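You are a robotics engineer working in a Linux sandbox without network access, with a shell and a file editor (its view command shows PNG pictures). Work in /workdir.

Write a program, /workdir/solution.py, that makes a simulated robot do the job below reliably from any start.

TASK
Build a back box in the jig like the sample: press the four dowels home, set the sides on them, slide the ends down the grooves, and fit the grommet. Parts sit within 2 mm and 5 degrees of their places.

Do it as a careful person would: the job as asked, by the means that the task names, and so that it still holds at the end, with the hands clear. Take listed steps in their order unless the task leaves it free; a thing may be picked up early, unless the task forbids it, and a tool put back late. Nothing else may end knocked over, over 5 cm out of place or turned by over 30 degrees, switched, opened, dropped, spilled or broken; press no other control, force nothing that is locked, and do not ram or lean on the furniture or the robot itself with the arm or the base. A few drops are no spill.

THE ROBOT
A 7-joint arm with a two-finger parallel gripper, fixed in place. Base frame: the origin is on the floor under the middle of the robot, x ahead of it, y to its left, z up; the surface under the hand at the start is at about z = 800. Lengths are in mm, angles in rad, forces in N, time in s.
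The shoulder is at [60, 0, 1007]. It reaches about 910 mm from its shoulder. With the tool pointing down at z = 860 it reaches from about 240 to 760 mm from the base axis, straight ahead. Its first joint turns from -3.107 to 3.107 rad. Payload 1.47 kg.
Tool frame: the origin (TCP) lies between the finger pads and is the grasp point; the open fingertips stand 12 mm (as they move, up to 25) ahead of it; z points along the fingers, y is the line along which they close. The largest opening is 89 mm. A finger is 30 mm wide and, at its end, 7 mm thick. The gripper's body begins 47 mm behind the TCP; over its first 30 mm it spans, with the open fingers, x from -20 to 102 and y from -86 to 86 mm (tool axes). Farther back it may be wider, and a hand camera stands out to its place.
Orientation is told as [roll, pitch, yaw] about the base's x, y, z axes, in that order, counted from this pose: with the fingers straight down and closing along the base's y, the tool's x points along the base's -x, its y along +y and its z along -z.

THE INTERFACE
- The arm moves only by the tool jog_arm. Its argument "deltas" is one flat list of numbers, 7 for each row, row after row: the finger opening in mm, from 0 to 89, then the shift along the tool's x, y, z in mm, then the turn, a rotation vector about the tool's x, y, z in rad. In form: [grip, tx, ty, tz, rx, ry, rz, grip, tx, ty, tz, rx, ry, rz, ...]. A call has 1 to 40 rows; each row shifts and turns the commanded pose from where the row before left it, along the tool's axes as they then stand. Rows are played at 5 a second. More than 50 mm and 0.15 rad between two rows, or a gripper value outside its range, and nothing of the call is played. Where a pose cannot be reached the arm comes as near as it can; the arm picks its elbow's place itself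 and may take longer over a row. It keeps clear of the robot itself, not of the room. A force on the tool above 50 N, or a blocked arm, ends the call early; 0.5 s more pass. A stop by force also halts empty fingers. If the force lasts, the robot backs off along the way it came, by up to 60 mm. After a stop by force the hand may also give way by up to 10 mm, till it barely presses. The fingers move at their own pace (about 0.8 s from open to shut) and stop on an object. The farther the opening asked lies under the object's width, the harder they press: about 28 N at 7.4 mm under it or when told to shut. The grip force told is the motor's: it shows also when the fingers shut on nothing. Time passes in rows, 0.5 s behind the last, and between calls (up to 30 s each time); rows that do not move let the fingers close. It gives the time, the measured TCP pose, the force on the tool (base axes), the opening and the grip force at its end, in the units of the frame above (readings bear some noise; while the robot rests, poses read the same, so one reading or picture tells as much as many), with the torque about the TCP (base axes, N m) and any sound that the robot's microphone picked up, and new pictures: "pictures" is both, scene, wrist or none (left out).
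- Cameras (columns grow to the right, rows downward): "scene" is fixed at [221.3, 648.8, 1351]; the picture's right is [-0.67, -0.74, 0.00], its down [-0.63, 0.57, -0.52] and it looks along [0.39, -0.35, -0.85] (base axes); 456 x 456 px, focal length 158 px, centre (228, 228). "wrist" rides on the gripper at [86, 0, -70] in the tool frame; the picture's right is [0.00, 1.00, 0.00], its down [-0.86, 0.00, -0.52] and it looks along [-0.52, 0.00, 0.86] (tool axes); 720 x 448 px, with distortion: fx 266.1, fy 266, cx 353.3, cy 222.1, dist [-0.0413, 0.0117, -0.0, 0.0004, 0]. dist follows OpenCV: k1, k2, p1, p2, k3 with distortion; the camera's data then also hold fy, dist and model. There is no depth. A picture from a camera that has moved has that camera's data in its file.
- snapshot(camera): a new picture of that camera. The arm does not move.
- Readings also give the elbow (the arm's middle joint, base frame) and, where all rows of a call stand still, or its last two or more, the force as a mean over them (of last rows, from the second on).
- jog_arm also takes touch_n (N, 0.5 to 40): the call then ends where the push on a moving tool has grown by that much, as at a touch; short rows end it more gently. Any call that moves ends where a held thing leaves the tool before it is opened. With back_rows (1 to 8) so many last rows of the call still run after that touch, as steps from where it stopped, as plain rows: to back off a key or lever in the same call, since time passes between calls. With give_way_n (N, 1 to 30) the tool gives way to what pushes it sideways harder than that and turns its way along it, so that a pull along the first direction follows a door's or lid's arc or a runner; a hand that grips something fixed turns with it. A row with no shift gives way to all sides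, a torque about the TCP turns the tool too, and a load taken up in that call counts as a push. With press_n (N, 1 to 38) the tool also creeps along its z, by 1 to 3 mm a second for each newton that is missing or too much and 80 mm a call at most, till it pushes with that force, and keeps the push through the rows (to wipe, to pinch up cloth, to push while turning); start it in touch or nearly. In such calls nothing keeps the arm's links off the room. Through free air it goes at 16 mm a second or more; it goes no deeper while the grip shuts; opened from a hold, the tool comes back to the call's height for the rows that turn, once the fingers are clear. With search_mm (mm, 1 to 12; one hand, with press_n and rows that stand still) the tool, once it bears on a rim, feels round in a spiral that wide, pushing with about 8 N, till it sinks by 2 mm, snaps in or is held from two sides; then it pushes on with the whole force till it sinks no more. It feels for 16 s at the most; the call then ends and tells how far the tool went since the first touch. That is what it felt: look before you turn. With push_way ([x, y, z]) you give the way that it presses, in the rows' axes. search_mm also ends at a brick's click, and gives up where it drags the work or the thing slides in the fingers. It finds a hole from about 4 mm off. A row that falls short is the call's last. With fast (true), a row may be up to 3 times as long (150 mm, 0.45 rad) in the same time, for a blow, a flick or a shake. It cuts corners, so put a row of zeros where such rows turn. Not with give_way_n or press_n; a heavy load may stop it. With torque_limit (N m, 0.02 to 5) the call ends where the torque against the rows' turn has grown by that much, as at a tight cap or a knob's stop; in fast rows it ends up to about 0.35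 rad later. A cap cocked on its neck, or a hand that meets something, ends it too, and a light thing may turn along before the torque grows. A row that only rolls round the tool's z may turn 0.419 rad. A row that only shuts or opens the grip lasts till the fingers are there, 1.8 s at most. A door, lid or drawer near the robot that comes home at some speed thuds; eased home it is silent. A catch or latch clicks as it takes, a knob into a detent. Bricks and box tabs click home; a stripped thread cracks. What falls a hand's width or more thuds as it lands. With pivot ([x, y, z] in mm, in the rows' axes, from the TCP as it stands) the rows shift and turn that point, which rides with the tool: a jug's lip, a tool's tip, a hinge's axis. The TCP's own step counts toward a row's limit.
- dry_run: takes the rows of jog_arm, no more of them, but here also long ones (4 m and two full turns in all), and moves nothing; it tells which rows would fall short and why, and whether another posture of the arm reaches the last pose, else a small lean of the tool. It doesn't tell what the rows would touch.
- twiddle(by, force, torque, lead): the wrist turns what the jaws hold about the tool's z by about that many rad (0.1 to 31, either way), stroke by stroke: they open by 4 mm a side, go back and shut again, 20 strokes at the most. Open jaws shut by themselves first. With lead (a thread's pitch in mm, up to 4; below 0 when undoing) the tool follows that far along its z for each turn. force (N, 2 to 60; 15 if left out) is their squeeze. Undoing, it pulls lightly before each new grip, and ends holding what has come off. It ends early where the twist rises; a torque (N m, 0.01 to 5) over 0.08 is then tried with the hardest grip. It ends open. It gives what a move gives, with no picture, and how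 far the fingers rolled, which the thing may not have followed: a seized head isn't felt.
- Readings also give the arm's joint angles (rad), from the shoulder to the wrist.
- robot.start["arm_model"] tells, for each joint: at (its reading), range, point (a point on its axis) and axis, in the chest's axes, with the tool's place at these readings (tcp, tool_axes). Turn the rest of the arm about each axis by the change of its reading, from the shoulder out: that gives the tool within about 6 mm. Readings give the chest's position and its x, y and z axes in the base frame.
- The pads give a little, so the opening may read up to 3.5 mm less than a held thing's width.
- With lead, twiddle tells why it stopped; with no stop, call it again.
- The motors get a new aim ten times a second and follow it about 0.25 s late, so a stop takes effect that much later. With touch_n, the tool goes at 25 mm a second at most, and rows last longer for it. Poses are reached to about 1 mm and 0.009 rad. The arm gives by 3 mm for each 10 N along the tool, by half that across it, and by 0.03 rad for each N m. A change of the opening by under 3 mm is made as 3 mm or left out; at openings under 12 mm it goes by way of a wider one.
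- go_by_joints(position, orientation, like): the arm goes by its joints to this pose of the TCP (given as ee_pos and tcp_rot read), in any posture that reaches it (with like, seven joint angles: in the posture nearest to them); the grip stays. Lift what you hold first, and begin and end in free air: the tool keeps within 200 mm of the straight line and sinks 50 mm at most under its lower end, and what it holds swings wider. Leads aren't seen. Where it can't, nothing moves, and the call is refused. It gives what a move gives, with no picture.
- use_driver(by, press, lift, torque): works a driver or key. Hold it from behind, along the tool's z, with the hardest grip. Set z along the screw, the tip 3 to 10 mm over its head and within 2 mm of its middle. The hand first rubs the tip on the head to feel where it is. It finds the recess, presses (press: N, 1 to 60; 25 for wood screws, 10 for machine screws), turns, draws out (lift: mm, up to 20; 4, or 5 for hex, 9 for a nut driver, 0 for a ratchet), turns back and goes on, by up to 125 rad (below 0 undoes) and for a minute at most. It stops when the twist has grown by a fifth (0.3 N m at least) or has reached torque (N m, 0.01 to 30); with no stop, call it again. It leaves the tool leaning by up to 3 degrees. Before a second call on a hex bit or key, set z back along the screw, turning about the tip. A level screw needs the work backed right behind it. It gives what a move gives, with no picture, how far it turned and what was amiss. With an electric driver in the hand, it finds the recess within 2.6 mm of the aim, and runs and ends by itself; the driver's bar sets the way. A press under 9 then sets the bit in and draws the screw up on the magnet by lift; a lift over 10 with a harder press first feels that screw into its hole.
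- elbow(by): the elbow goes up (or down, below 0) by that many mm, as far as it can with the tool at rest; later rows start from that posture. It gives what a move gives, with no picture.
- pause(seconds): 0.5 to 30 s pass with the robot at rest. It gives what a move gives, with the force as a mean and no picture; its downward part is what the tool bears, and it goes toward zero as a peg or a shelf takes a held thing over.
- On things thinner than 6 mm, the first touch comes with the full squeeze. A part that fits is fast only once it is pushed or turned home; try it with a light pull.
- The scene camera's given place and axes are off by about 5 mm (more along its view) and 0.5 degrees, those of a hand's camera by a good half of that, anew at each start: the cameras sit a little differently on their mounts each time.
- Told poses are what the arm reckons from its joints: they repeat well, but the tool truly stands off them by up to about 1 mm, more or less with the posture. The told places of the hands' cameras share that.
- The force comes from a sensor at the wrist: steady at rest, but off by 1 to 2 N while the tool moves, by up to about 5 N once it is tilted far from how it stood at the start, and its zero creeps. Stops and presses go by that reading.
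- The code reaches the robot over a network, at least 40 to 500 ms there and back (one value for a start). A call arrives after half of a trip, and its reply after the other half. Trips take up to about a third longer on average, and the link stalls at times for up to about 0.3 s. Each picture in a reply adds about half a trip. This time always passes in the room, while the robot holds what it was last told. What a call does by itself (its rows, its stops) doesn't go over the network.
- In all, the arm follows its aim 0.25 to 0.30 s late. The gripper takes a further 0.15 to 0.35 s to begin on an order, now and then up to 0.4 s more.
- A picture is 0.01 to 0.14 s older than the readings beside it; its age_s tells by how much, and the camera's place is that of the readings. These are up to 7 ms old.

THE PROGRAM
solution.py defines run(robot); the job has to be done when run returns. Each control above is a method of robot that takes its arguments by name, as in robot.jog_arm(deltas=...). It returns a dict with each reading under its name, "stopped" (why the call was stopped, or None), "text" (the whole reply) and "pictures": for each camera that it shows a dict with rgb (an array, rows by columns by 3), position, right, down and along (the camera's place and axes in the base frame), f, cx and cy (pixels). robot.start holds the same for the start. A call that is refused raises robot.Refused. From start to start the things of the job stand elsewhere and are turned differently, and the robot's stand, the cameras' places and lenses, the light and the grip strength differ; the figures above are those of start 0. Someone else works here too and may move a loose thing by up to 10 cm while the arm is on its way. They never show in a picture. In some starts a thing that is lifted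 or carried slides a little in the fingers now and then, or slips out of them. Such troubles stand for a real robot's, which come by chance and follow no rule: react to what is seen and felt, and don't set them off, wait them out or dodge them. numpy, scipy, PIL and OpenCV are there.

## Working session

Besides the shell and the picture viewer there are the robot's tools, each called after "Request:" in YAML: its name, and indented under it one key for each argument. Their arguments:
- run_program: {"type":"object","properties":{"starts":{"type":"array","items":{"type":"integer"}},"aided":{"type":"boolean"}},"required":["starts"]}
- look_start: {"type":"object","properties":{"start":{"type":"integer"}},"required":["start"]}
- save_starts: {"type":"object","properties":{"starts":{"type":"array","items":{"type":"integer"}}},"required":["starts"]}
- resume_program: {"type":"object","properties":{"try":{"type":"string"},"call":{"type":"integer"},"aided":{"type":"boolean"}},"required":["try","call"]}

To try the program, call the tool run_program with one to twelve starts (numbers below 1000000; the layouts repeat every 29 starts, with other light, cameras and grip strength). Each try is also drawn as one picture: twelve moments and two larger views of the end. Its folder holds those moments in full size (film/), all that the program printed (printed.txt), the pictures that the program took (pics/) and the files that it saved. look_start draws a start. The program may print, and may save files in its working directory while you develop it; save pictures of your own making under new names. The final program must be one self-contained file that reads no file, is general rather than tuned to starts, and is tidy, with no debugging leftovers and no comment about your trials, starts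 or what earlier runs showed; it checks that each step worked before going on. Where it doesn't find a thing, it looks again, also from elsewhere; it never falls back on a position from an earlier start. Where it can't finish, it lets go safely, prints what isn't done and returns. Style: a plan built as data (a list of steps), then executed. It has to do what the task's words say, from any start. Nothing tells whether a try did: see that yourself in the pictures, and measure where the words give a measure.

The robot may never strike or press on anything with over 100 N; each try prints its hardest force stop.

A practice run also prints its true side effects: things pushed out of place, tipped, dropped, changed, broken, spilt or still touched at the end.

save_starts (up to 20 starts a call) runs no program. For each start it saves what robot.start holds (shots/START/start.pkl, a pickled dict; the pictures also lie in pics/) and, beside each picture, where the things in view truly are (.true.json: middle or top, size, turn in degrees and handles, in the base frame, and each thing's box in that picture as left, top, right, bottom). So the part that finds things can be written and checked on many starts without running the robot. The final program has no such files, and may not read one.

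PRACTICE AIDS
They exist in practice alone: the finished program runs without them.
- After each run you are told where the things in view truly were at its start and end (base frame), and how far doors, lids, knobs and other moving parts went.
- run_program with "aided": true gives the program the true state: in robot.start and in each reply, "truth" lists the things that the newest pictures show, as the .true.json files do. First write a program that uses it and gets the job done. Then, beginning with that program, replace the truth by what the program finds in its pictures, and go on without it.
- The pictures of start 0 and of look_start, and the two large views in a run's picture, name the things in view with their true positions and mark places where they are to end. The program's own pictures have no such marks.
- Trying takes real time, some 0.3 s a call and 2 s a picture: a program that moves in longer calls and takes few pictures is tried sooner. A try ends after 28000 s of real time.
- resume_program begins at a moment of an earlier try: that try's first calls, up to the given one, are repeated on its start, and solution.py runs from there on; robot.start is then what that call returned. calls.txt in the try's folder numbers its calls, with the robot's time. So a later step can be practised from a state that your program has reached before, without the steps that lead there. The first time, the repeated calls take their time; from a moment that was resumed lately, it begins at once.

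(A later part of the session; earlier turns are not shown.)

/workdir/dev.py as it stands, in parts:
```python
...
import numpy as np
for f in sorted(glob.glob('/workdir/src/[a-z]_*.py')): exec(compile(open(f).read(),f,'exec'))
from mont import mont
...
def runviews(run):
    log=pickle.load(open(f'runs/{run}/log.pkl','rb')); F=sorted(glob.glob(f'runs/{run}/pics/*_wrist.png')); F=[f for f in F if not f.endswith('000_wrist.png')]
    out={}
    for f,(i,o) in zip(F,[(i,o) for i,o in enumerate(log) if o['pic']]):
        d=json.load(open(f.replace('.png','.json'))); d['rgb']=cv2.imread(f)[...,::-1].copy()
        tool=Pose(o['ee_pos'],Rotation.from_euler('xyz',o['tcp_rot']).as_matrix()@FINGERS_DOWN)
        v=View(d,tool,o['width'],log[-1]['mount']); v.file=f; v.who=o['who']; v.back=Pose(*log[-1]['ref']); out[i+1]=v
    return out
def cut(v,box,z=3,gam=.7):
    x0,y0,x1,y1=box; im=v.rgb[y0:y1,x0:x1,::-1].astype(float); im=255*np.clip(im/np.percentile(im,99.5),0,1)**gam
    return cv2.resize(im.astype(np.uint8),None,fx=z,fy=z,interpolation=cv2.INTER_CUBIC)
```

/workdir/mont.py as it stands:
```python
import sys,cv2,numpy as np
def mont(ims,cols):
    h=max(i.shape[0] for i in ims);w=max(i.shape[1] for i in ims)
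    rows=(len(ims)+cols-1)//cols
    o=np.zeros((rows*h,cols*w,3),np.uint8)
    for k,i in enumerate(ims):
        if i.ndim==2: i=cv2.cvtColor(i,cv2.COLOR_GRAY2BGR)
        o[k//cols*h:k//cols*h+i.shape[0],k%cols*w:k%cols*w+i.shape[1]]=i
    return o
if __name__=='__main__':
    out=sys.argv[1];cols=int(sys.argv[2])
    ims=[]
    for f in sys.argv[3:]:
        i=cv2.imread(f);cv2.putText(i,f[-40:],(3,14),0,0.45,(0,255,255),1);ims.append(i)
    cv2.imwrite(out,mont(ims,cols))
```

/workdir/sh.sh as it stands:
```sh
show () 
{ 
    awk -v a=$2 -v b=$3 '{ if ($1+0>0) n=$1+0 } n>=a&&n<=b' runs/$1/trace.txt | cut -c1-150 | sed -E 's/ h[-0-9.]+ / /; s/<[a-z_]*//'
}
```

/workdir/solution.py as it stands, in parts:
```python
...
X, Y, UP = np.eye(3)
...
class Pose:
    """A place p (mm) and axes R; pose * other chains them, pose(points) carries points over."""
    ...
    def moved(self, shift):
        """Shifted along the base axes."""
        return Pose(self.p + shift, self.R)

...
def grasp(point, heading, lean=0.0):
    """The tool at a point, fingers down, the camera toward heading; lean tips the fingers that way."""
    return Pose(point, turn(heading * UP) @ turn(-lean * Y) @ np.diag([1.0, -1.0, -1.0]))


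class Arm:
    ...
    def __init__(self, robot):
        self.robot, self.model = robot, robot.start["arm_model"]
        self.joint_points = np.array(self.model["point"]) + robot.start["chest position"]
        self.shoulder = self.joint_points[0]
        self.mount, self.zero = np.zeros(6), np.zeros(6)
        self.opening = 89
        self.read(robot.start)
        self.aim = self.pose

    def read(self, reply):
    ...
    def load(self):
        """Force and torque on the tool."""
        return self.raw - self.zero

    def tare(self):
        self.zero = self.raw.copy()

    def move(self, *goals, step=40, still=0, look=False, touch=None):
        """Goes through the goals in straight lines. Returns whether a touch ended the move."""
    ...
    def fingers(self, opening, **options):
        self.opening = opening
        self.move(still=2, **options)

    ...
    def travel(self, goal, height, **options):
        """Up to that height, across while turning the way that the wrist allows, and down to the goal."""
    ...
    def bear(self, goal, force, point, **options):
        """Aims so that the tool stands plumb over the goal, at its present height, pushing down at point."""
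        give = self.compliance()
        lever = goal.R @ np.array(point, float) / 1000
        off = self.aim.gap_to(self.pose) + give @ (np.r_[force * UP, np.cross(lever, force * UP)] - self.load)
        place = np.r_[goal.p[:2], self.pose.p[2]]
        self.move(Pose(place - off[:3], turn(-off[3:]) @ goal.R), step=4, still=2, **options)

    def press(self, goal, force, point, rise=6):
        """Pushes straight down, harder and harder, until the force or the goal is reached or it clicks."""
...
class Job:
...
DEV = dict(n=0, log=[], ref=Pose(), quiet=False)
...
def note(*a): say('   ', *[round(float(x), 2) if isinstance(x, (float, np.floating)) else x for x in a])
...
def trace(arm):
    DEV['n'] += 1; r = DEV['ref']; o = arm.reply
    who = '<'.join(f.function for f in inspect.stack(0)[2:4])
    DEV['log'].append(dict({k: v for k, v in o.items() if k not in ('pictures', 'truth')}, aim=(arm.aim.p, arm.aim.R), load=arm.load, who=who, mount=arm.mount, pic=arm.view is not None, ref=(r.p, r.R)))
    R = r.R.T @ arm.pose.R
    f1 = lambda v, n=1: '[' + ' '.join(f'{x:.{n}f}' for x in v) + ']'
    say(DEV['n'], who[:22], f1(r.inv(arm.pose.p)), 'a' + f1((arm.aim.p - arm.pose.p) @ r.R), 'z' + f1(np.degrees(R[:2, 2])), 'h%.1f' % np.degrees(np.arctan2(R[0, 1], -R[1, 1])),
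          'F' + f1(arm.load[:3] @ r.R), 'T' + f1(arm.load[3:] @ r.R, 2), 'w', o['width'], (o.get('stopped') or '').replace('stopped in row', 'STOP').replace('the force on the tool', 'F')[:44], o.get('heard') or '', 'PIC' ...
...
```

Request:
resume_program:
  try: "010_start1"
  call: 117

```text
start 1: the program ran to its end; ended at 548 s after 238 calls; force stops 0; side effects: none; picture: runs/011_start1/film.png
truly, at the start (base frame, mm): grooved side middle [244.0, 558.0, 821.0], turned 37.0 degrees; grooved side middle [119.0, 595.0, 821.0], turned 32.0 degrees; plain end middle [513.0, 358.0, 825.0], turned -38.0 degrees; notched end middle [550.0, 328.0, 825.0], turned -38.0 degrees; cable grommet middle [420.0, 339.0, 813.0], turned -171.0 degrees; wooden dowel middle [267.0, 412.0, 817.0], turned -38.0 degrees; wooden dowel middle [291.0, 393.0, 817.0], turned -38.0 degrees; wooden dowel middle [314.0, 375.0, 817.0], turned -38.0 degrees; wooden dowel middle [338.0, 356.0, 817.0], turned -38.0 degrees; plywood back middle [380.0, 482.0, 811.0], turned -38.0 degrees; sample box middle [662.0, 476.0, 826.0], turned -38.0 degrees; four-switch carton middle [405.0, 670.0, 815.0], turned 106.0 degrees; three-socket carton middle [495.0, 689.0, 829.0], turned -76.0 degrees
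truly, at the end (base frame, mm): grooved side middle [244.0, 558.0, 821.0], turned 37.0 degrees; grooved side middle [119.0, 595.0, 821.0], turned 32.0 degrees; plain end middle [513.0, 358.0, 825.0], turned -38.0 degrees; notched end middle [550.0, 328.0, 825.0], turned -38.0 degrees; cable grommet middle [420.0, 339.0, 813.0], turned -171.0 degrees; wooden dowel middle [359.0, 555.0, 821.0], turned -38.0 degrees; wooden dowel middle [456.0, 478.0, 826.0], turned -38.0 degrees; wooden dowel middle [305.0, 486.0, 821.0], turned -38.0 degrees; wooden dowel middle [403.0, 409.0, 820.0], turned -37.0 degrees; plywood back middle [381.0, 482.0, 811.0], turned -38.0 degrees; four-switch carton middle [405.0, 670.0, 815.0], turned 106.0 degrees; sample box middle [662.0, 476.0, 826.0], turned -38.0 degrees; three-socket carton middle [495.0, 689.0, 829.0], turned -76.0 degrees; two-socket carton middle [389.0, 727.0, 815.0], turned 105.0 degrees; two-socket carton middle [373.0, 784.0, 815.0], turned -74.0 degrees; three-socket carton middle [475.0, 784.0, 835.0], turned -74.0 degrees
```

```bash
cd /workdir && cat runs/011_start1/probe.txt; cat > t6.py <<'E'
from dev import *
V=runviews('011_start1'); print(list(V))
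cv2.imwrite('v/a.png',np.hstack([cut(v,(310,215,410,315),7,.45) for v in V.values()]))
E
python3 t6.py
```

```text
0 -8.4 | -8.4 15.80 [-0.1  0.1  0. ] | -8.2 9.20 [-0.4 -0.5 13.1]
0 -7.2 | -7.3 15.90 [ 0.1 -0.1  0.1] | -7.6 9.10 [ 0.2 -1.2 12.5]
0 -6.0 | -6.3 16.10 [ 0.3 -0.3  0.2] | -6.4 8.80 [ 0.5 -1.3 12.1]
0 -5.7 | -6.0 16.60 [ 0.2 -0.1  0.4] | -5.9 8.90 [ 0.8 -0.5 10.5]
0 -4.7 | -5.0 16.40 [0.3 0.  0.2] | -4.8 9.00 [ 0.9 -1.4 10.8]
0 -3.7 | -3.8 17.00 [ 0.1 -0.1  0.2] | -4.3 9.10 [2.1 0.  7.4]
0 -2.5 | -2.8 17.40 [0.1 0.1 0.5] | -4.5 9.20 [1.8 0.7 4.3]
0 -2.6 | -3.1 17.20 [ 0.1  1.2 -0.2] | -2.4 8.80 [0.3 0.4 9.2]
0 -0.5 | -0.9 17.80 [-0.  -0.   0.6] | -1.0 16.10 [-0.1  0.2 13. ]
0 0.6 | 0.5 17.50 [ 0.1 -0.1  0.6] | -0.1 16.80 [ 0.7 -0.1 13.6]
0 1.5 | 1.9 17.30 [ 0.2 -0.1  0.5] | 1.1 16.70 [ 0.2  0.4 13.8]
0 2.5 | 2.3 17.40 [ 0.  -0.   0.4] | 2.4 16.80 [-0.2  0.4 13.5]
0 3.6 | 3.8 17.50 [-0.2  0.1  0.4] | 3.4 16.50 [-1.1  0.1 13.9]
0 5.2 | 4.6 17.10 [0.2 0.1 0.6] | 4.4 16.40 [-0.9 -0.1 13.6]
0 5.8 | 5.5 17.10 [-0.3  0.3  0.6] | 5.7 15.20 [-1.  -0.3 12.7]
0 6.0 | 7.1 17.00 [-0.2  0.3  0.4] | 7.6 8.80 [-1.7 -0.4  5.9]
0 6.9 | 7.4 12.80 [ 0.  -0.2  0.3] | 7.2 8.90 [-0.7 -0.4 12.9]
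0 8.4 | 8.3 13.20 [0.  0.1 0.1] | 8.1 8.90 [-0.3 -0.3 13.9]
0 9.5 | 9.4 13.10 [0.2 0.  0.1] | 8.9 8.80 [-0.6 -0.8 12.7]
16 4.7 | 4.1 16.30 [-0.2  0.1  0.1] | 4.0 0.90 [ 0.4 -0.4  1.9]
16 5.6 | 6.1 16.30 [0.5 0.3 0.5] | 4.9 1.10 [0.  0.1 0.4]
16 7.1 | 6.8 16.90 [0.4 0.1 0.3] | 5.5 1.41 [0.2 0.1 0.1]
16 7.9 | 7.6 17.00 [ 0.6 -0.3  0.4] | 6.7 1.40 [2.1 0.1 1.5]
16 9.6 | 8.8 17.30 [0.2 0.  0.1] | 7.2 2.30 [2.5 0.7 1.4]
16 9.6 | 10.6 18.20 [ 0.1 -0.   0.4] | 8.0 5.10 [2.7 0.4 1.8]
16 11.1 | 11.1 18.20 [ 0.2 -0.1  0.6] | 9.0 8.10 [1.9 0.1 1.6]
16 11.9 | 11.8 18.60 [ 0.1 -0.3  0.5] | 9.3 14.00 [2.  0.4 9.3]
16 13.2 | 13.1 18.50 [0.2 0.2 0.4] | 9.7 13.40 [1.5 0.4 9.2]
16 14.0 | 13.9 18.50 [0.1 0.4 0.5] | 11.3 14.70 [1.3 0.6 9.7]
16 15.5 | 15.6 17.90 [-0.  -0.1  0.4] | 12.6 13.80 [1.  0.6 8.9]
16 16.5 | 16.3 18.10 [0.  0.2 0.6] | 13.5 13.30 [0.8 0.6 8.9]
16 17.3 | 17.2 18.10 [0.1 0.2 0.6] | 15.1 13.20 [0.7 0.9 8.8]
16 18.3 | 18.0 17.60 [0.1 0.  0.5] | 17.6 10.30 [-1.1  0.4  5.7]
16 18.6 | 18.9 13.00 [-0.1  0.1  0.2] | 18.1 9.70 [-0.6 -0.6 13.8]
[1, 134]
```

View /workdir/v/a.png

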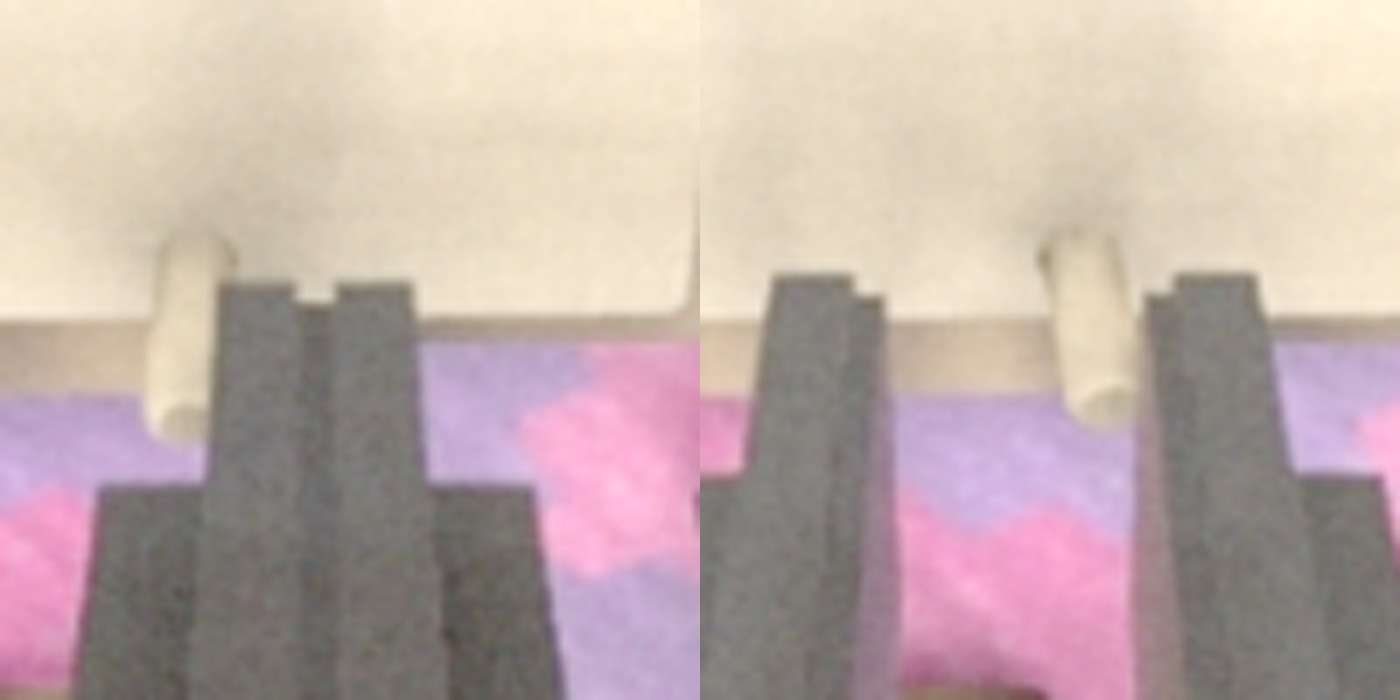

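```bash
cd /workdir && grep -l "search_mm\|press_n" runs/*/solution.py; . ./sh.sh; for r in 010_start10 010_start20; do echo == $r; tail -n 46 runs/$r/trace.txt | grep -v settle | cut -c1-125 | sed -E 's/ h[-0-9.]+ / /; s/<[a-z_]*//' ; done
```

```text
runs/005_start1/solution.py
runs/007_start1/solution.py
== 010_start10
217 travel [88.7 1.3 87.5] a[-0.6 -1.0 -0.6] z[0.2 0.2] F[0.0 0.0 -0.2] T[0.01 0.01 0.00] w 8.2   PIC
    in hand [-0.23 -0.47  0.  ] rpy [0.   0.   0.27] 0.86
    back [-0.19  0.63  0.  ] rpy [0.   0.   0.02] 0.74
    side0 [-0.52  1.46  0.09] rpy [ 0.    0.   -0.25] 0.97
    side1 [ 0.29 -1.72  0.04] rpy [ 0.    0.   -0.01] 0.92
    end0 [ 2.24 -0.15 -0.32] rpy [ 0.    0.   -0.23] 0.95
218 slide_in [87.8 3.2 84.8] a[-0.4 -2.1 -0.4] z[0.2 0.2] F[0.1 -0.1 0.1] T[0.02 0.00 -0.01] w 8.2   
    offset [ 0.16  0.74 44.8 ] yaw 0.2
222 slide_in [87.6 2.3 81.3] a[-0.9 -2.4 -3.9] z[0.2 0.7] F[0.3 -0.8 4.1] T[0.14 -0.00 -0.02] w 8.2   
    offset [ 0.56  0.33 45.2 ] yaw 0.2
225 slide_in [87.9 2.1 81.3] a[-0.2 -2.5 -3.9] z[0.1 0.7] F[-0.2 -0.7 4.1] T[0.15 0.04 0.01] w 8.2   
    offset [-0.02 -0.62 45.1 ] yaw 0.2
230 slide_in [87.3 1.7 81.1] a[-0.6 -2.5 -3.7] z[0.2 0.7] F[0.1 -0.9 4.2] T[0.17 0.02 0.00] w 8.2   
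    offset [ 0.26  0.73 45.3 ] yaw 0.2
233 slide_in [87.0 2.9 81.4] a[-0.4 -2.6 -4.0] z[0.2 0.7] F[0.2 -0.9 4.1] T[0.15 0.04 0.00] w 8.2   
    offset [-0.57 -0.81 45.9 ] yaw 0.2
238 slide_in [87.5 0.3 79.1] a[-0.9 -1.7 -1.7] z[0.2 0.3] F[0.7 -0.6 1.6] T[0.05 0.05 -0.02] w 8.2   
    offset [ 0.18  0.67 45.8 ] yaw 0.2
243 slide_in [88.4 2.3 81.1] a[-0.9 -2.5 -3.7] z[0.2 0.6] F[0.0 -0.5 3.0] T[0.12 0.02 0.00] w 8.2   
    offset [-1.05  1.14 46.1 ] yaw 0.2
248 slide_in [86.5 2.6 81.0] a[-1.1 -2.3 -3.6] z[0.2 0.5] F[0.0 -0.7 2.9] T[0.11 0.00 0.00] w 8.2   
249 travel [87.2 4.5 122.8] a[-0.7 -1.9 -1.8] z[0.1 -0.1] F[-0.1 -0.2 0.2] T[0.02 -0.01 0.00] w 59.7   PIC
250 travel [1.2 -58.9 141.5] a[-1.2 -1.1 -1.5] z[0.1 -0.1] F[-0.3 -0.3 0.2] T[0.00 0.00 0.00] w 59.7   PIC
== 010_start20
183 fingers [180.9 -14.7 26.8] a[0.3 -1.3 0.2] z[-0.1 -0.0] F[-0.0 0.0 -0.1] T[-0.01 -0.01 0.00] w 8.0   
184 hover [180.7 -15.1 38.6] a[0.5 -0.9 0.4] z[-0.1 0.1] F[0.0 -0.2 -0.3] T[0.02 0.01 -0.01] w 8.0   
185 travel [-87.9 0.6 86.2] a[0.2 -0.7 -0.4] z[-0.1 -0.0] F[-0.1 0.1 -0.1] T[-0.02 -0.01 -0.01] w 8.0   PIC
    in hand [-0.47 -0.05  0.  ] rpy [ 0.    0.   -0.04] 0.87
    back [0.05 0.77 0.  ] rpy [ 0.    0.   -0.13] 0.86
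    side0 [0.62 1.24 0.62] rpy [0.   0.   0.03] 0.95
    side1 [ 0.42 -1.28  0.09] rpy [ 0.    0.   -0.04] 0.89
186 slide_in [-87.6 2.3 84.3] a[-0.1 -1.0 -1.0] z[-0.1 0.1] F[0.1 -0.1 0.0] T[0.03 -0.01 0.01] w 8.0   
    offset [ 0.7  -0.06 45.  ] yaw 0.18
190 slide_in [-87.2 2.3 80.4] a[0.0 -1.0 -4.1] z[-0.1 0.5] F[0.4 -0.9 4.3] T[0.16 -0.02 0.00] w 8.0   
    offset [ 0.47  0.63 45.1 ] yaw 0.18
195 slide_in [-87.6 2.8 80.1] a[0.4 -1.4 -3.8] z[-0.1 0.5] F[0.7 -1.2 4.3] T[0.15 -0.03 -0.02] w 8.0   
    offset [-0.7   0.14 45.3 ] yaw 0.12
197 slide_in [-88.7 2.3 80.1] a[0.3 -1.0 -3.8] z[-0.1 0.5] F[0.1 -0.5 3.7] T[0.14 -0.02 0.00] w 8.0   
    offset [-1.05  0.68 45.2 ] yaw 0.18
202 slide_in [-88.7 2.5 80.1] a[0.4 -1.2 -3.8] z[-0.1 0.5] F[0.6 -0.9 4.4] T[0.19 -0.02 -0.01] w 8.0   
    offset [-0.29 -0.55 45.6 ] yaw 0.12
207 slide_in [-87.2 2.3 80.4] a[-0.3 -1.3 -4.1] z[-0.3 0.2] F[0.4 -0.8 3.3] T[0.14 -0.03 -0.01] w 8.0   
    offset [ 1.3   0.18 45.7 ] yaw 0.18
209 slide_in [-86.5 2.6 80.3] a[0.0 -1.2 -4.0] z[-0.3 0.2] F[0.6 -0.8 3.4] T[0.15 0.00 0.00] w 8.0   
    offset [-1.14 -0.39 46.4 ] yaw 0.18
214 slide_in [-89.0 1.5 79.4] a[-0.2 -1.1 -3.1] z[-0.3 -0.0] F[0.2 -0.7 2.1] T[0.07 -0.02 0.02] w 8.0   
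215 travel [-88.7 1.8 121.1] a[-0.3 -0.4 -1.7] z[-0.2 -0.0] F[0.1 -0.3 0.2] T[0.03 0.00 0.01] w 60.0   PIC
216 travel [0.5 -59.1 141.5] a[-0.5 -0.9 -1.5] z[-0.2 -0.0] F[0.1 -0.4 0.2] T[0.02 -0.04 0.00] w 60.0   PIC
```

```bash
cd /workdir && for r in 005 007; do echo == $r; grep -n "search_mm\|press_n" runs/${r}_start1/solution.py | cut -c1-220; wc runs/${r}_start1/printed.txt; grep -i -n "search\|spiral\|felt\|sank\|first touch" runs/${r}_start1/printed.txt | cut -c1-330 | head -12; done
```

```text
== 005
64:    print(j([[0,0,0,0,0,0,0]]*5,press_n=10)['text'])
66:    print(j([[0,0,0,0,0,0,0]]*5,press_n=30)['text'])
  120  2842 15627 runs/005_start1/printed.txt
== 007
117:            o=A.jog([[0,0,0,0,0,0,0]]*3,'search',press_n=25,search_mm=4); A.show(); print(o['text'])
  193  4201 19145 runs/007_start1/printed.txt
```

```bash
cd /workdir && sed -n 95,125p runs/007_start1/solution.py | cut -c1-200; grep -n "felt\|touch\|went" runs/007_start1/printed.txt | cut -c1-260 | head -8;  tail -n 25 runs/007_start1/printed.txt | cut -c1-200
```

```text
    def sync(s):
        s.cp=s.p.copy()
def run(robot):
    A=Arm(robot); L=A.L; R=down(A.a-np.pi/2)
    A.grip=16
    A.go(L(0,-125,120),R)
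    for k,(dx,hx,hy,off) in enumerate([(-45,-62,44,(0,0)),(-15,62,44,(.7,0)),(15,-62,-44,(0,1.2)),(45,62,-44,(-1.8,0))]):
        A.grip=16
        A.go(L(dx,-125,60),R,still=2,pictures='wrist',tag='over'); A.F0=A.F.copy()
        A.go(L(dx,-125,28),step=10,still=1,tag='down'); A.servo(L(dx,-125,28))
        pick=A.loc(A.p)-[dx,-125,0]
        A.fingers(0,pictures='wrist')
        A.by(0,0,3,step=1); A.by(0,0,30,step=10,still=1,pictures='wrist')
        A.go(L(hx,hy,70))
        A.go(L(hx,hy,43),step=10,still=2,pictures='wrist',tag='hover'); A.F0=A.F.copy()
        t=L(hx+off[0],hy+pick[1]+off[1],43); A.servo(t)
        print('  offset now',(A.loc(A.p)-[hx,hy+pick[1],0]).round(2))
        for i in range(14):
            A.by(0,0,-2,step=1,still=2,tag='push')
            f=(A.F-A.F0)
            if f[2]>(30 if k==0 else 14): break
        if k>0 and A.loc(A.p)[2]>38:
            o=A.jog([[0,0,0,0,0,0,0]]*3,'search',press_n=25,search_mm=4); A.show(); print(o['text'])
        A.jog([[0,0,0,0,0,0,0]],pictures='wrist')
        A.fingers(16); A.sync(); A.by(0,0,30,step=10,still=2,pictures='wrist'); A.sync()
        A.fingers(0)
        A.go(L(hx,hy,55),still=1); A.F0=A.F.copy()
        A.go(L(hx,hy,30),step=1.5,touch_n=4,tag='touch')
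        for i in range(10):
            A.by(0,-.4,-3,step=1.5,still=2,tag='press')
            if (A.F-A.F0)[2]>38: break
30:30 touch cmd [-62.  44.  30.] at [-62.3  44.1  29. ] dR [ 0.1 -0.  -0.1] F [-0.2 -0.   0. ] T [0.04 0.01 0.  ] w 0.0 22   
79:66 touch cmd [62. 44. 30.] at [62.3 44.4 29.5] dR [-0.2  0.1  0. ] F [-0.1  0.2  0.2] T [ 0.04  0.03 -0.01] w 0.0 23   
125:99 touch cmd [-62. -44.  30.] at [-62.6 -43.7  30.9] dR [ 0.3 -0.1  0. ] F [ 0.1 -0.7  3.2] T [-0.01  0.02 -0.01] w 0.0 22   
171:132 touch cmd [ 62. -44.  30.] at [ 62.5 -43.9  31.1] dR [ 0.1 -0.3 -0.1] F [0.  0.3 1.8] T [-0.01  0.02  0.  ] w 0.0 22   
130 grip cmd [ 60.2 -43.3  56.1] at [ 60.3 -43.4  55.9] dR [-0.  -0.3 -0.1] F [-0.4  0.   0. ] T [-0.01  0.   -0.01] w 0.0 23   
131  cmd [ 62. -44.  55.] at [ 62.1 -44.4  54.8] dR [-0.  -0.3 -0.1] F [-0.4 -0.2  0.3] T [ 0.01 -0.   -0.01] w 0.0 22   
132 touch cmd [ 62. -44.  30.] at [ 62.5 -43.9  31.1] dR [ 0.1 -0.3 -0.1] F [0.  0.3 1.8] T [-0.01  0.02  0.  ] w 0.0 22   
133 press cmd [ 62.  -44.4  27. ] at [ 62.4 -44.   30.9] dR [ 0.3 -0.3 -0.1] F [-0.2 -0.7  6.5] T [ 0.02  0.03 -0.01] w 0.0 22   
134 press cmd [ 62.  -44.8  24. ] at [ 62.4 -44.1  30.7] dR [ 0.4 -0.3 -0.1] F [ 0.5 -2.5 11.5] T [-0.01  0.03 -0.01] w 0.0 22   
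135 press cmd [ 62.  -45.2  21. ] at [ 62.4 -44.1  30.6] dR [ 0.5 -0.4 -0.1] F [ 0.5 -5.5 16.8] T [-0.06  0.01 -0.01] w 0.0 22   
136 press cmd [ 62.  -45.6  18. ] at [ 62.4 -44.1  30.6] dR [ 0.5 -0.4 -0.1] F [ 0.5 -7.5 20.4] T [-0.08  0.02 -0.01] w 0.0 22   
137 press cmd [ 62. -46.  15.] at [ 62.5 -43.9  30.4] dR [ 0.7 -0.4 -0.1] F [-0.1 -8.6 25.1] T [-0.11  0.06 -0.02] w 0.0 22   
138 press cmd [ 62.  -46.4  12. ] at [ 62.5 -43.9  30.3] dR [ 0.8 -0.4  0. ] F [ -0.1 -11.6  30.5] T [-0.15  0.03 -0.01] w 0.0 22   
139 press cmd [ 62.  -46.8   9. ] at [ 62.5 -43.9  30.2] dR [ 0.8 -0.4  0. ] F [ -0.1 -14.8  35.9] T [-0.23  0.05 -0.01] w 0.0 22   
140 press cmd [ 62.  -47.2   6. ] at [ 62.4 -44.   30.2] dR [ 0.9 -0.5 -0.1] F [  0.9 -16.9  40.9] T [-0.25  0.03  0.  ] w 0.0 22   
time_s: 234.0
ee_pos: [401.9, 408.3, 845.2]
tcp_rot: [0.009, 0.016, -2.241]
contact_force: [-9.9, -13.9, 41.7]
mean force: [-9.9, -13.91, 41.71]
torque: [-0.18, 0.18, 0.0]
width: 0.0
gripper_force: 22.5
joint angles: [0.656, 0.356, 0.237, 1.965, -0.124, 0.817, 0.059]
elbow: [171.0, 100.9, 1263.8]
joints allow a turn about the tool's z of: [3.665, -3.665]
chest position: [-0.7, -0.8, 1006.9]
chest axes: [[1.0, 0.0, 0.0008], [0.0, 1.0, 0.0009], [-0.0008, -0.0009, 1.0]]
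141  cmd [ 62. -44.  70.] at [ 62.7 -42.7  70.1] dR [-0.  -0.1 -0.1] F [ 0.2  0.  -0.3] T [0.01 0.03 0.  ] w 0.0 23   PIC
```

```bash
cd /workdir && cat > mkexp.py <<'E'
import sys,glob,pickle,re,numpy as np
body=sys.argv[1]; ST=[]
s=''.join(open(f).read() for f in sorted(glob.glob('src/[a-z]_*.py')) if 'y_run' not in f)
for a in sys.argv[2:]:
    run,call=a.split(':'); call=int(call); log=pickle.load(open(f'runs/{run}/log.pkl','rb')); o=log[call-1]
    n=int(run.split('start')[1]); d=pickle.load(open(f'shots/{n%29}/start.pkl','rb'))
    L=lambda t:[np.array(x).tolist() for x in t]
    ST.append(dict(call=call,ee=list(o['ee_pos']),aim=L(o['aim']),back=L(o['ref']),mount=np.array(o['mount']).tolist(),model=d['arm_model'],zero=(np.r_[o.get('mean force',o['contact_force']),o['torque']]-o['load']).tolist(),opening=o.get('opening',0)))
s+=f"\nSTATES={ST!r}\n"+'''
def resume(robot):
    st=min(STATES,key=lambda s:np.linalg.norm(np.subtract(s['ee'],robot.start['ee_pos'])))
    robot.start['arm_model']=st['model']
    job=Job(robot); arm=job.arm; job.back=DEV['ref']=Pose(*st['back']); arm.mount=np.array(st['mount']); arm.aim=Pose(*st['aim']); arm.opening=st['opening']; arm.zero=np.array(st['zero'])
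    DEV['n']=st['call']
    return job
'''+open(body).read()
open('solution.py','w').write(s)
E
cat > e2.py <<'E'
def search(arm,force,mm):
    arm.read(arm.robot.jog_arm(deltas=[0.0]*21,press_n=force,search_mm=mm)); trace(arm); note(arm.reply['time_s'],[l for l in arm.reply['text'].split('\n') if ':' not in l[:16] or 'stop' in l or 'press' in l or 'search' in l][:3], 'joints' )
    note([k for k in arm.reply])
def run(robot):
    job=resume(robot); arm=job.arm
    try:
      if arm.width<10:
        start=arm.pose
        for dx,dy in ((0,0),(1.5,0),(-1.5,-2.5),(0,1)):
            arm.move(start.moved(job.back.R@(dx,dy,-3)),still=2); arm.tare(); note(arm.reply['time_s'])
            search(arm,8,3)
            arm.move(still=2)
            arm.aim=arm.pose if False else arm.aim
            p=arm.pose
            arm.move(arm.aim.moved((start.p[2]-p.p[2])*UP),step=4,still=2)
            arm.aim=arm.pose
      else:
        arm.move(arm.aim.moved(2*UP),still=2); arm.tare()
        search(arm,13,3)
        arm.move(still=2,look=True)
        p=arm.pose
        for i in range(3): arm.bear(p,0,(0,0,36))
        arm.aim=arm.pose
        arm.fingers(26)
        arm.move(arm.aim.moved(38*UP),step=10,look=True)
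        arm.fingers(0)
        tool=grasp(job.back(88,0,42),job.ahead+np.pi/2)*Pose((0,0,-25))
        arm.travel(tool.moved(28*UP),0,look=True); arm.tare()
        arm.move(arm.aim.moved(-35*UP),step=2,touch=2)
        arm.press(tool.moved(-UP),44,(0,0,25),rise=4)
        arm.bear(tool,0,(0,0,25))
        arm.move(arm.aim.moved(30*UP),step=10,look=True)
    finally:
        pickle.dump(DEV['log'], open('log.pkl', 'wb'))
E
python3 mkexp.py e2.py 010_start20:185 010_start1:253
```

```text
(no output)
```

Request:
resume_program:
  try: "010_start20"
  call: 185

```text
start 20: the program ran to its end; ended at 381 s after 16 calls; force stops 0; side effects: bb end is still touched; picture: runs/012_start20/film.png
truly, at the start (base frame, mm): grooved side middle [221.0, 618.0, 821.0], turned 105.0 degrees; grooved side middle [329.0, 406.0, 821.0], turned 128.0 degrees; plain end middle [519.0, 294.0, 825.0], turned -48.0 degrees; notched end middle [551.0, 258.0, 825.0], turned -48.0 degrees; cable grommet middle [573.0, 391.0, 813.0], turned 70.0 degrees; wooden dowel middle [287.0, 390.0, 817.0], turned -48.0 degrees; wooden dowel middle [307.0, 368.0, 817.0], turned -48.0 degrees; wooden dowel middle [327.0, 346.0, 817.0], turned -48.0 degrees; wooden dowel middle [347.0, 323.0, 817.0], turned -48.0 degrees; plywood back middle [410.0, 440.0, 811.0], turned -48.0 degrees
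truly, at the end (base frame, mm): grooved side middle [443.0, 469.0, 837.0], turned 132.0 degrees; grooved side middle [376.0, 409.0, 837.0], turned -48.0 degrees; plain end middle [350.0, 504.0, 879.0], turned -48.0 degrees; notched end middle [551.0, 258.0, 825.0], turned -48.0 degrees; cable grommet middle [573.0, 391.0, 813.0], turned 70.0 degrees; plywood back middle [410.0, 440.0, 811.0], turned -48.0 degrees; four-switch carton middle [467.0, 620.0, 815.0], turned 96.0 degrees; two-socket carton middle [461.0, 679.0, 815.0], turned 95.0 degrees; three-socket carton middle [560.0, 623.0, 829.0], turned -86.0 degrees; two-socket carton middle [340.0, 759.0, 815.0], turned -84.0 degrees; two-socket carton middle [456.0, 738.0, 815.0], turned -84.0 degrees; three-socket carton middle [556.0, 721.0, 835.0], turned -84.0 degrees; four-switch carton middle [451.0, 797.0, 815.0], turned 95.0 degrees; four-switch carton middle [335.0, 818.0, 815.0], turned 96.0 degrees; three-socket carton middle [549.0, 793.0, 835.0], turned -85.0 degrees; sample box middle [687.0, 384.0, 826.0], turned -48.0 degrees
```

Request:
resume_program:
  try: "010_start1"
  call: 253

```text
start 1: the program ran to its end; ended at 492 s after 25 calls; force stops 0; side effects: none; picture: runs/013_start1/film.png
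truly, at the start (base frame, mm): grooved side middle [244.0, 558.0, 821.0], turned 37.0 degrees; grooved side middle [119.0, 595.0, 821.0], turned 32.0 degrees; plain end middle [513.0, 358.0, 825.0], turned -38.0 degrees; notched end middle [550.0, 328.0, 825.0], turned -38.0 degrees; cable grommet middle [420.0, 339.0, 813.0], turned -171.0 degrees; wooden dowel middle [267.0, 412.0, 817.0], turned -38.0 degrees; wooden dowel middle [291.0, 393.0, 817.0], turned -38.0 degrees; wooden dowel middle [314.0, 375.0, 817.0], turned -38.0 degrees; wooden dowel middle [338.0, 356.0, 817.0], turned -38.0 degrees; plywood back middle [380.0, 482.0, 811.0], turned -38.0 degrees; sample box middle [662.0, 476.0, 826.0], turned -38.0 degrees; four-switch carton middle [405.0, 670.0, 815.0], turned 106.0 degrees; three-socket carton middle [495.0, 689.0, 829.0], turned -76.0 degrees
truly, at the end (base frame, mm): grooved side middle [408.0, 516.0, 837.0], turned 142.0 degrees; grooved side middle [353.0, 447.0, 837.0], turned -39.0 degrees; plain end middle [311.0, 537.0, 837.0], turned -38.0 degrees; notched end middle [449.0, 426.0, 837.0], turned -39.0 degrees; cable grommet middle [448.0, 426.0, 844.0], turned 141.0 degrees; plywood back middle [380.0, 482.0, 811.0], turned -38.0 degrees; sample box middle [662.0, 476.0, 826.0], turned -38.0 degrees; four-switch carton middle [405.0, 670.0, 815.0], turned 106.0 degrees; three-socket carton middle [495.0, 689.0, 829.0], turned -76.0 degrees; two-socket carton middle [389.0, 727.0, 815.0], turned 105.0 degrees; three-socket carton middle [475.0, 784.0, 835.0], turned -74.0 degrees; two-socket carton middle [373.0, 784.0, 815.0], turned -74.0 degrees; two-socket carton middle [256.0, 784.0, 815.0], turned -74.0 degrees; shipping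 carton lid middle [576.0, 834.0, 890.0], turned to -0.0 degrees (shut 0.0, open 170.0); four-switch carton middle [358.0, 841.0, 815.0], turned 105.0 degrees; three-socket carton middle [455.0, 855.0, 835.0], turned -75.0 degrees
truly, parts that move: shipping carton lid turns from 0 (shut) to 170 (open) degrees: -0 at the start, -0 to -0 on the way, -0 at the end
```

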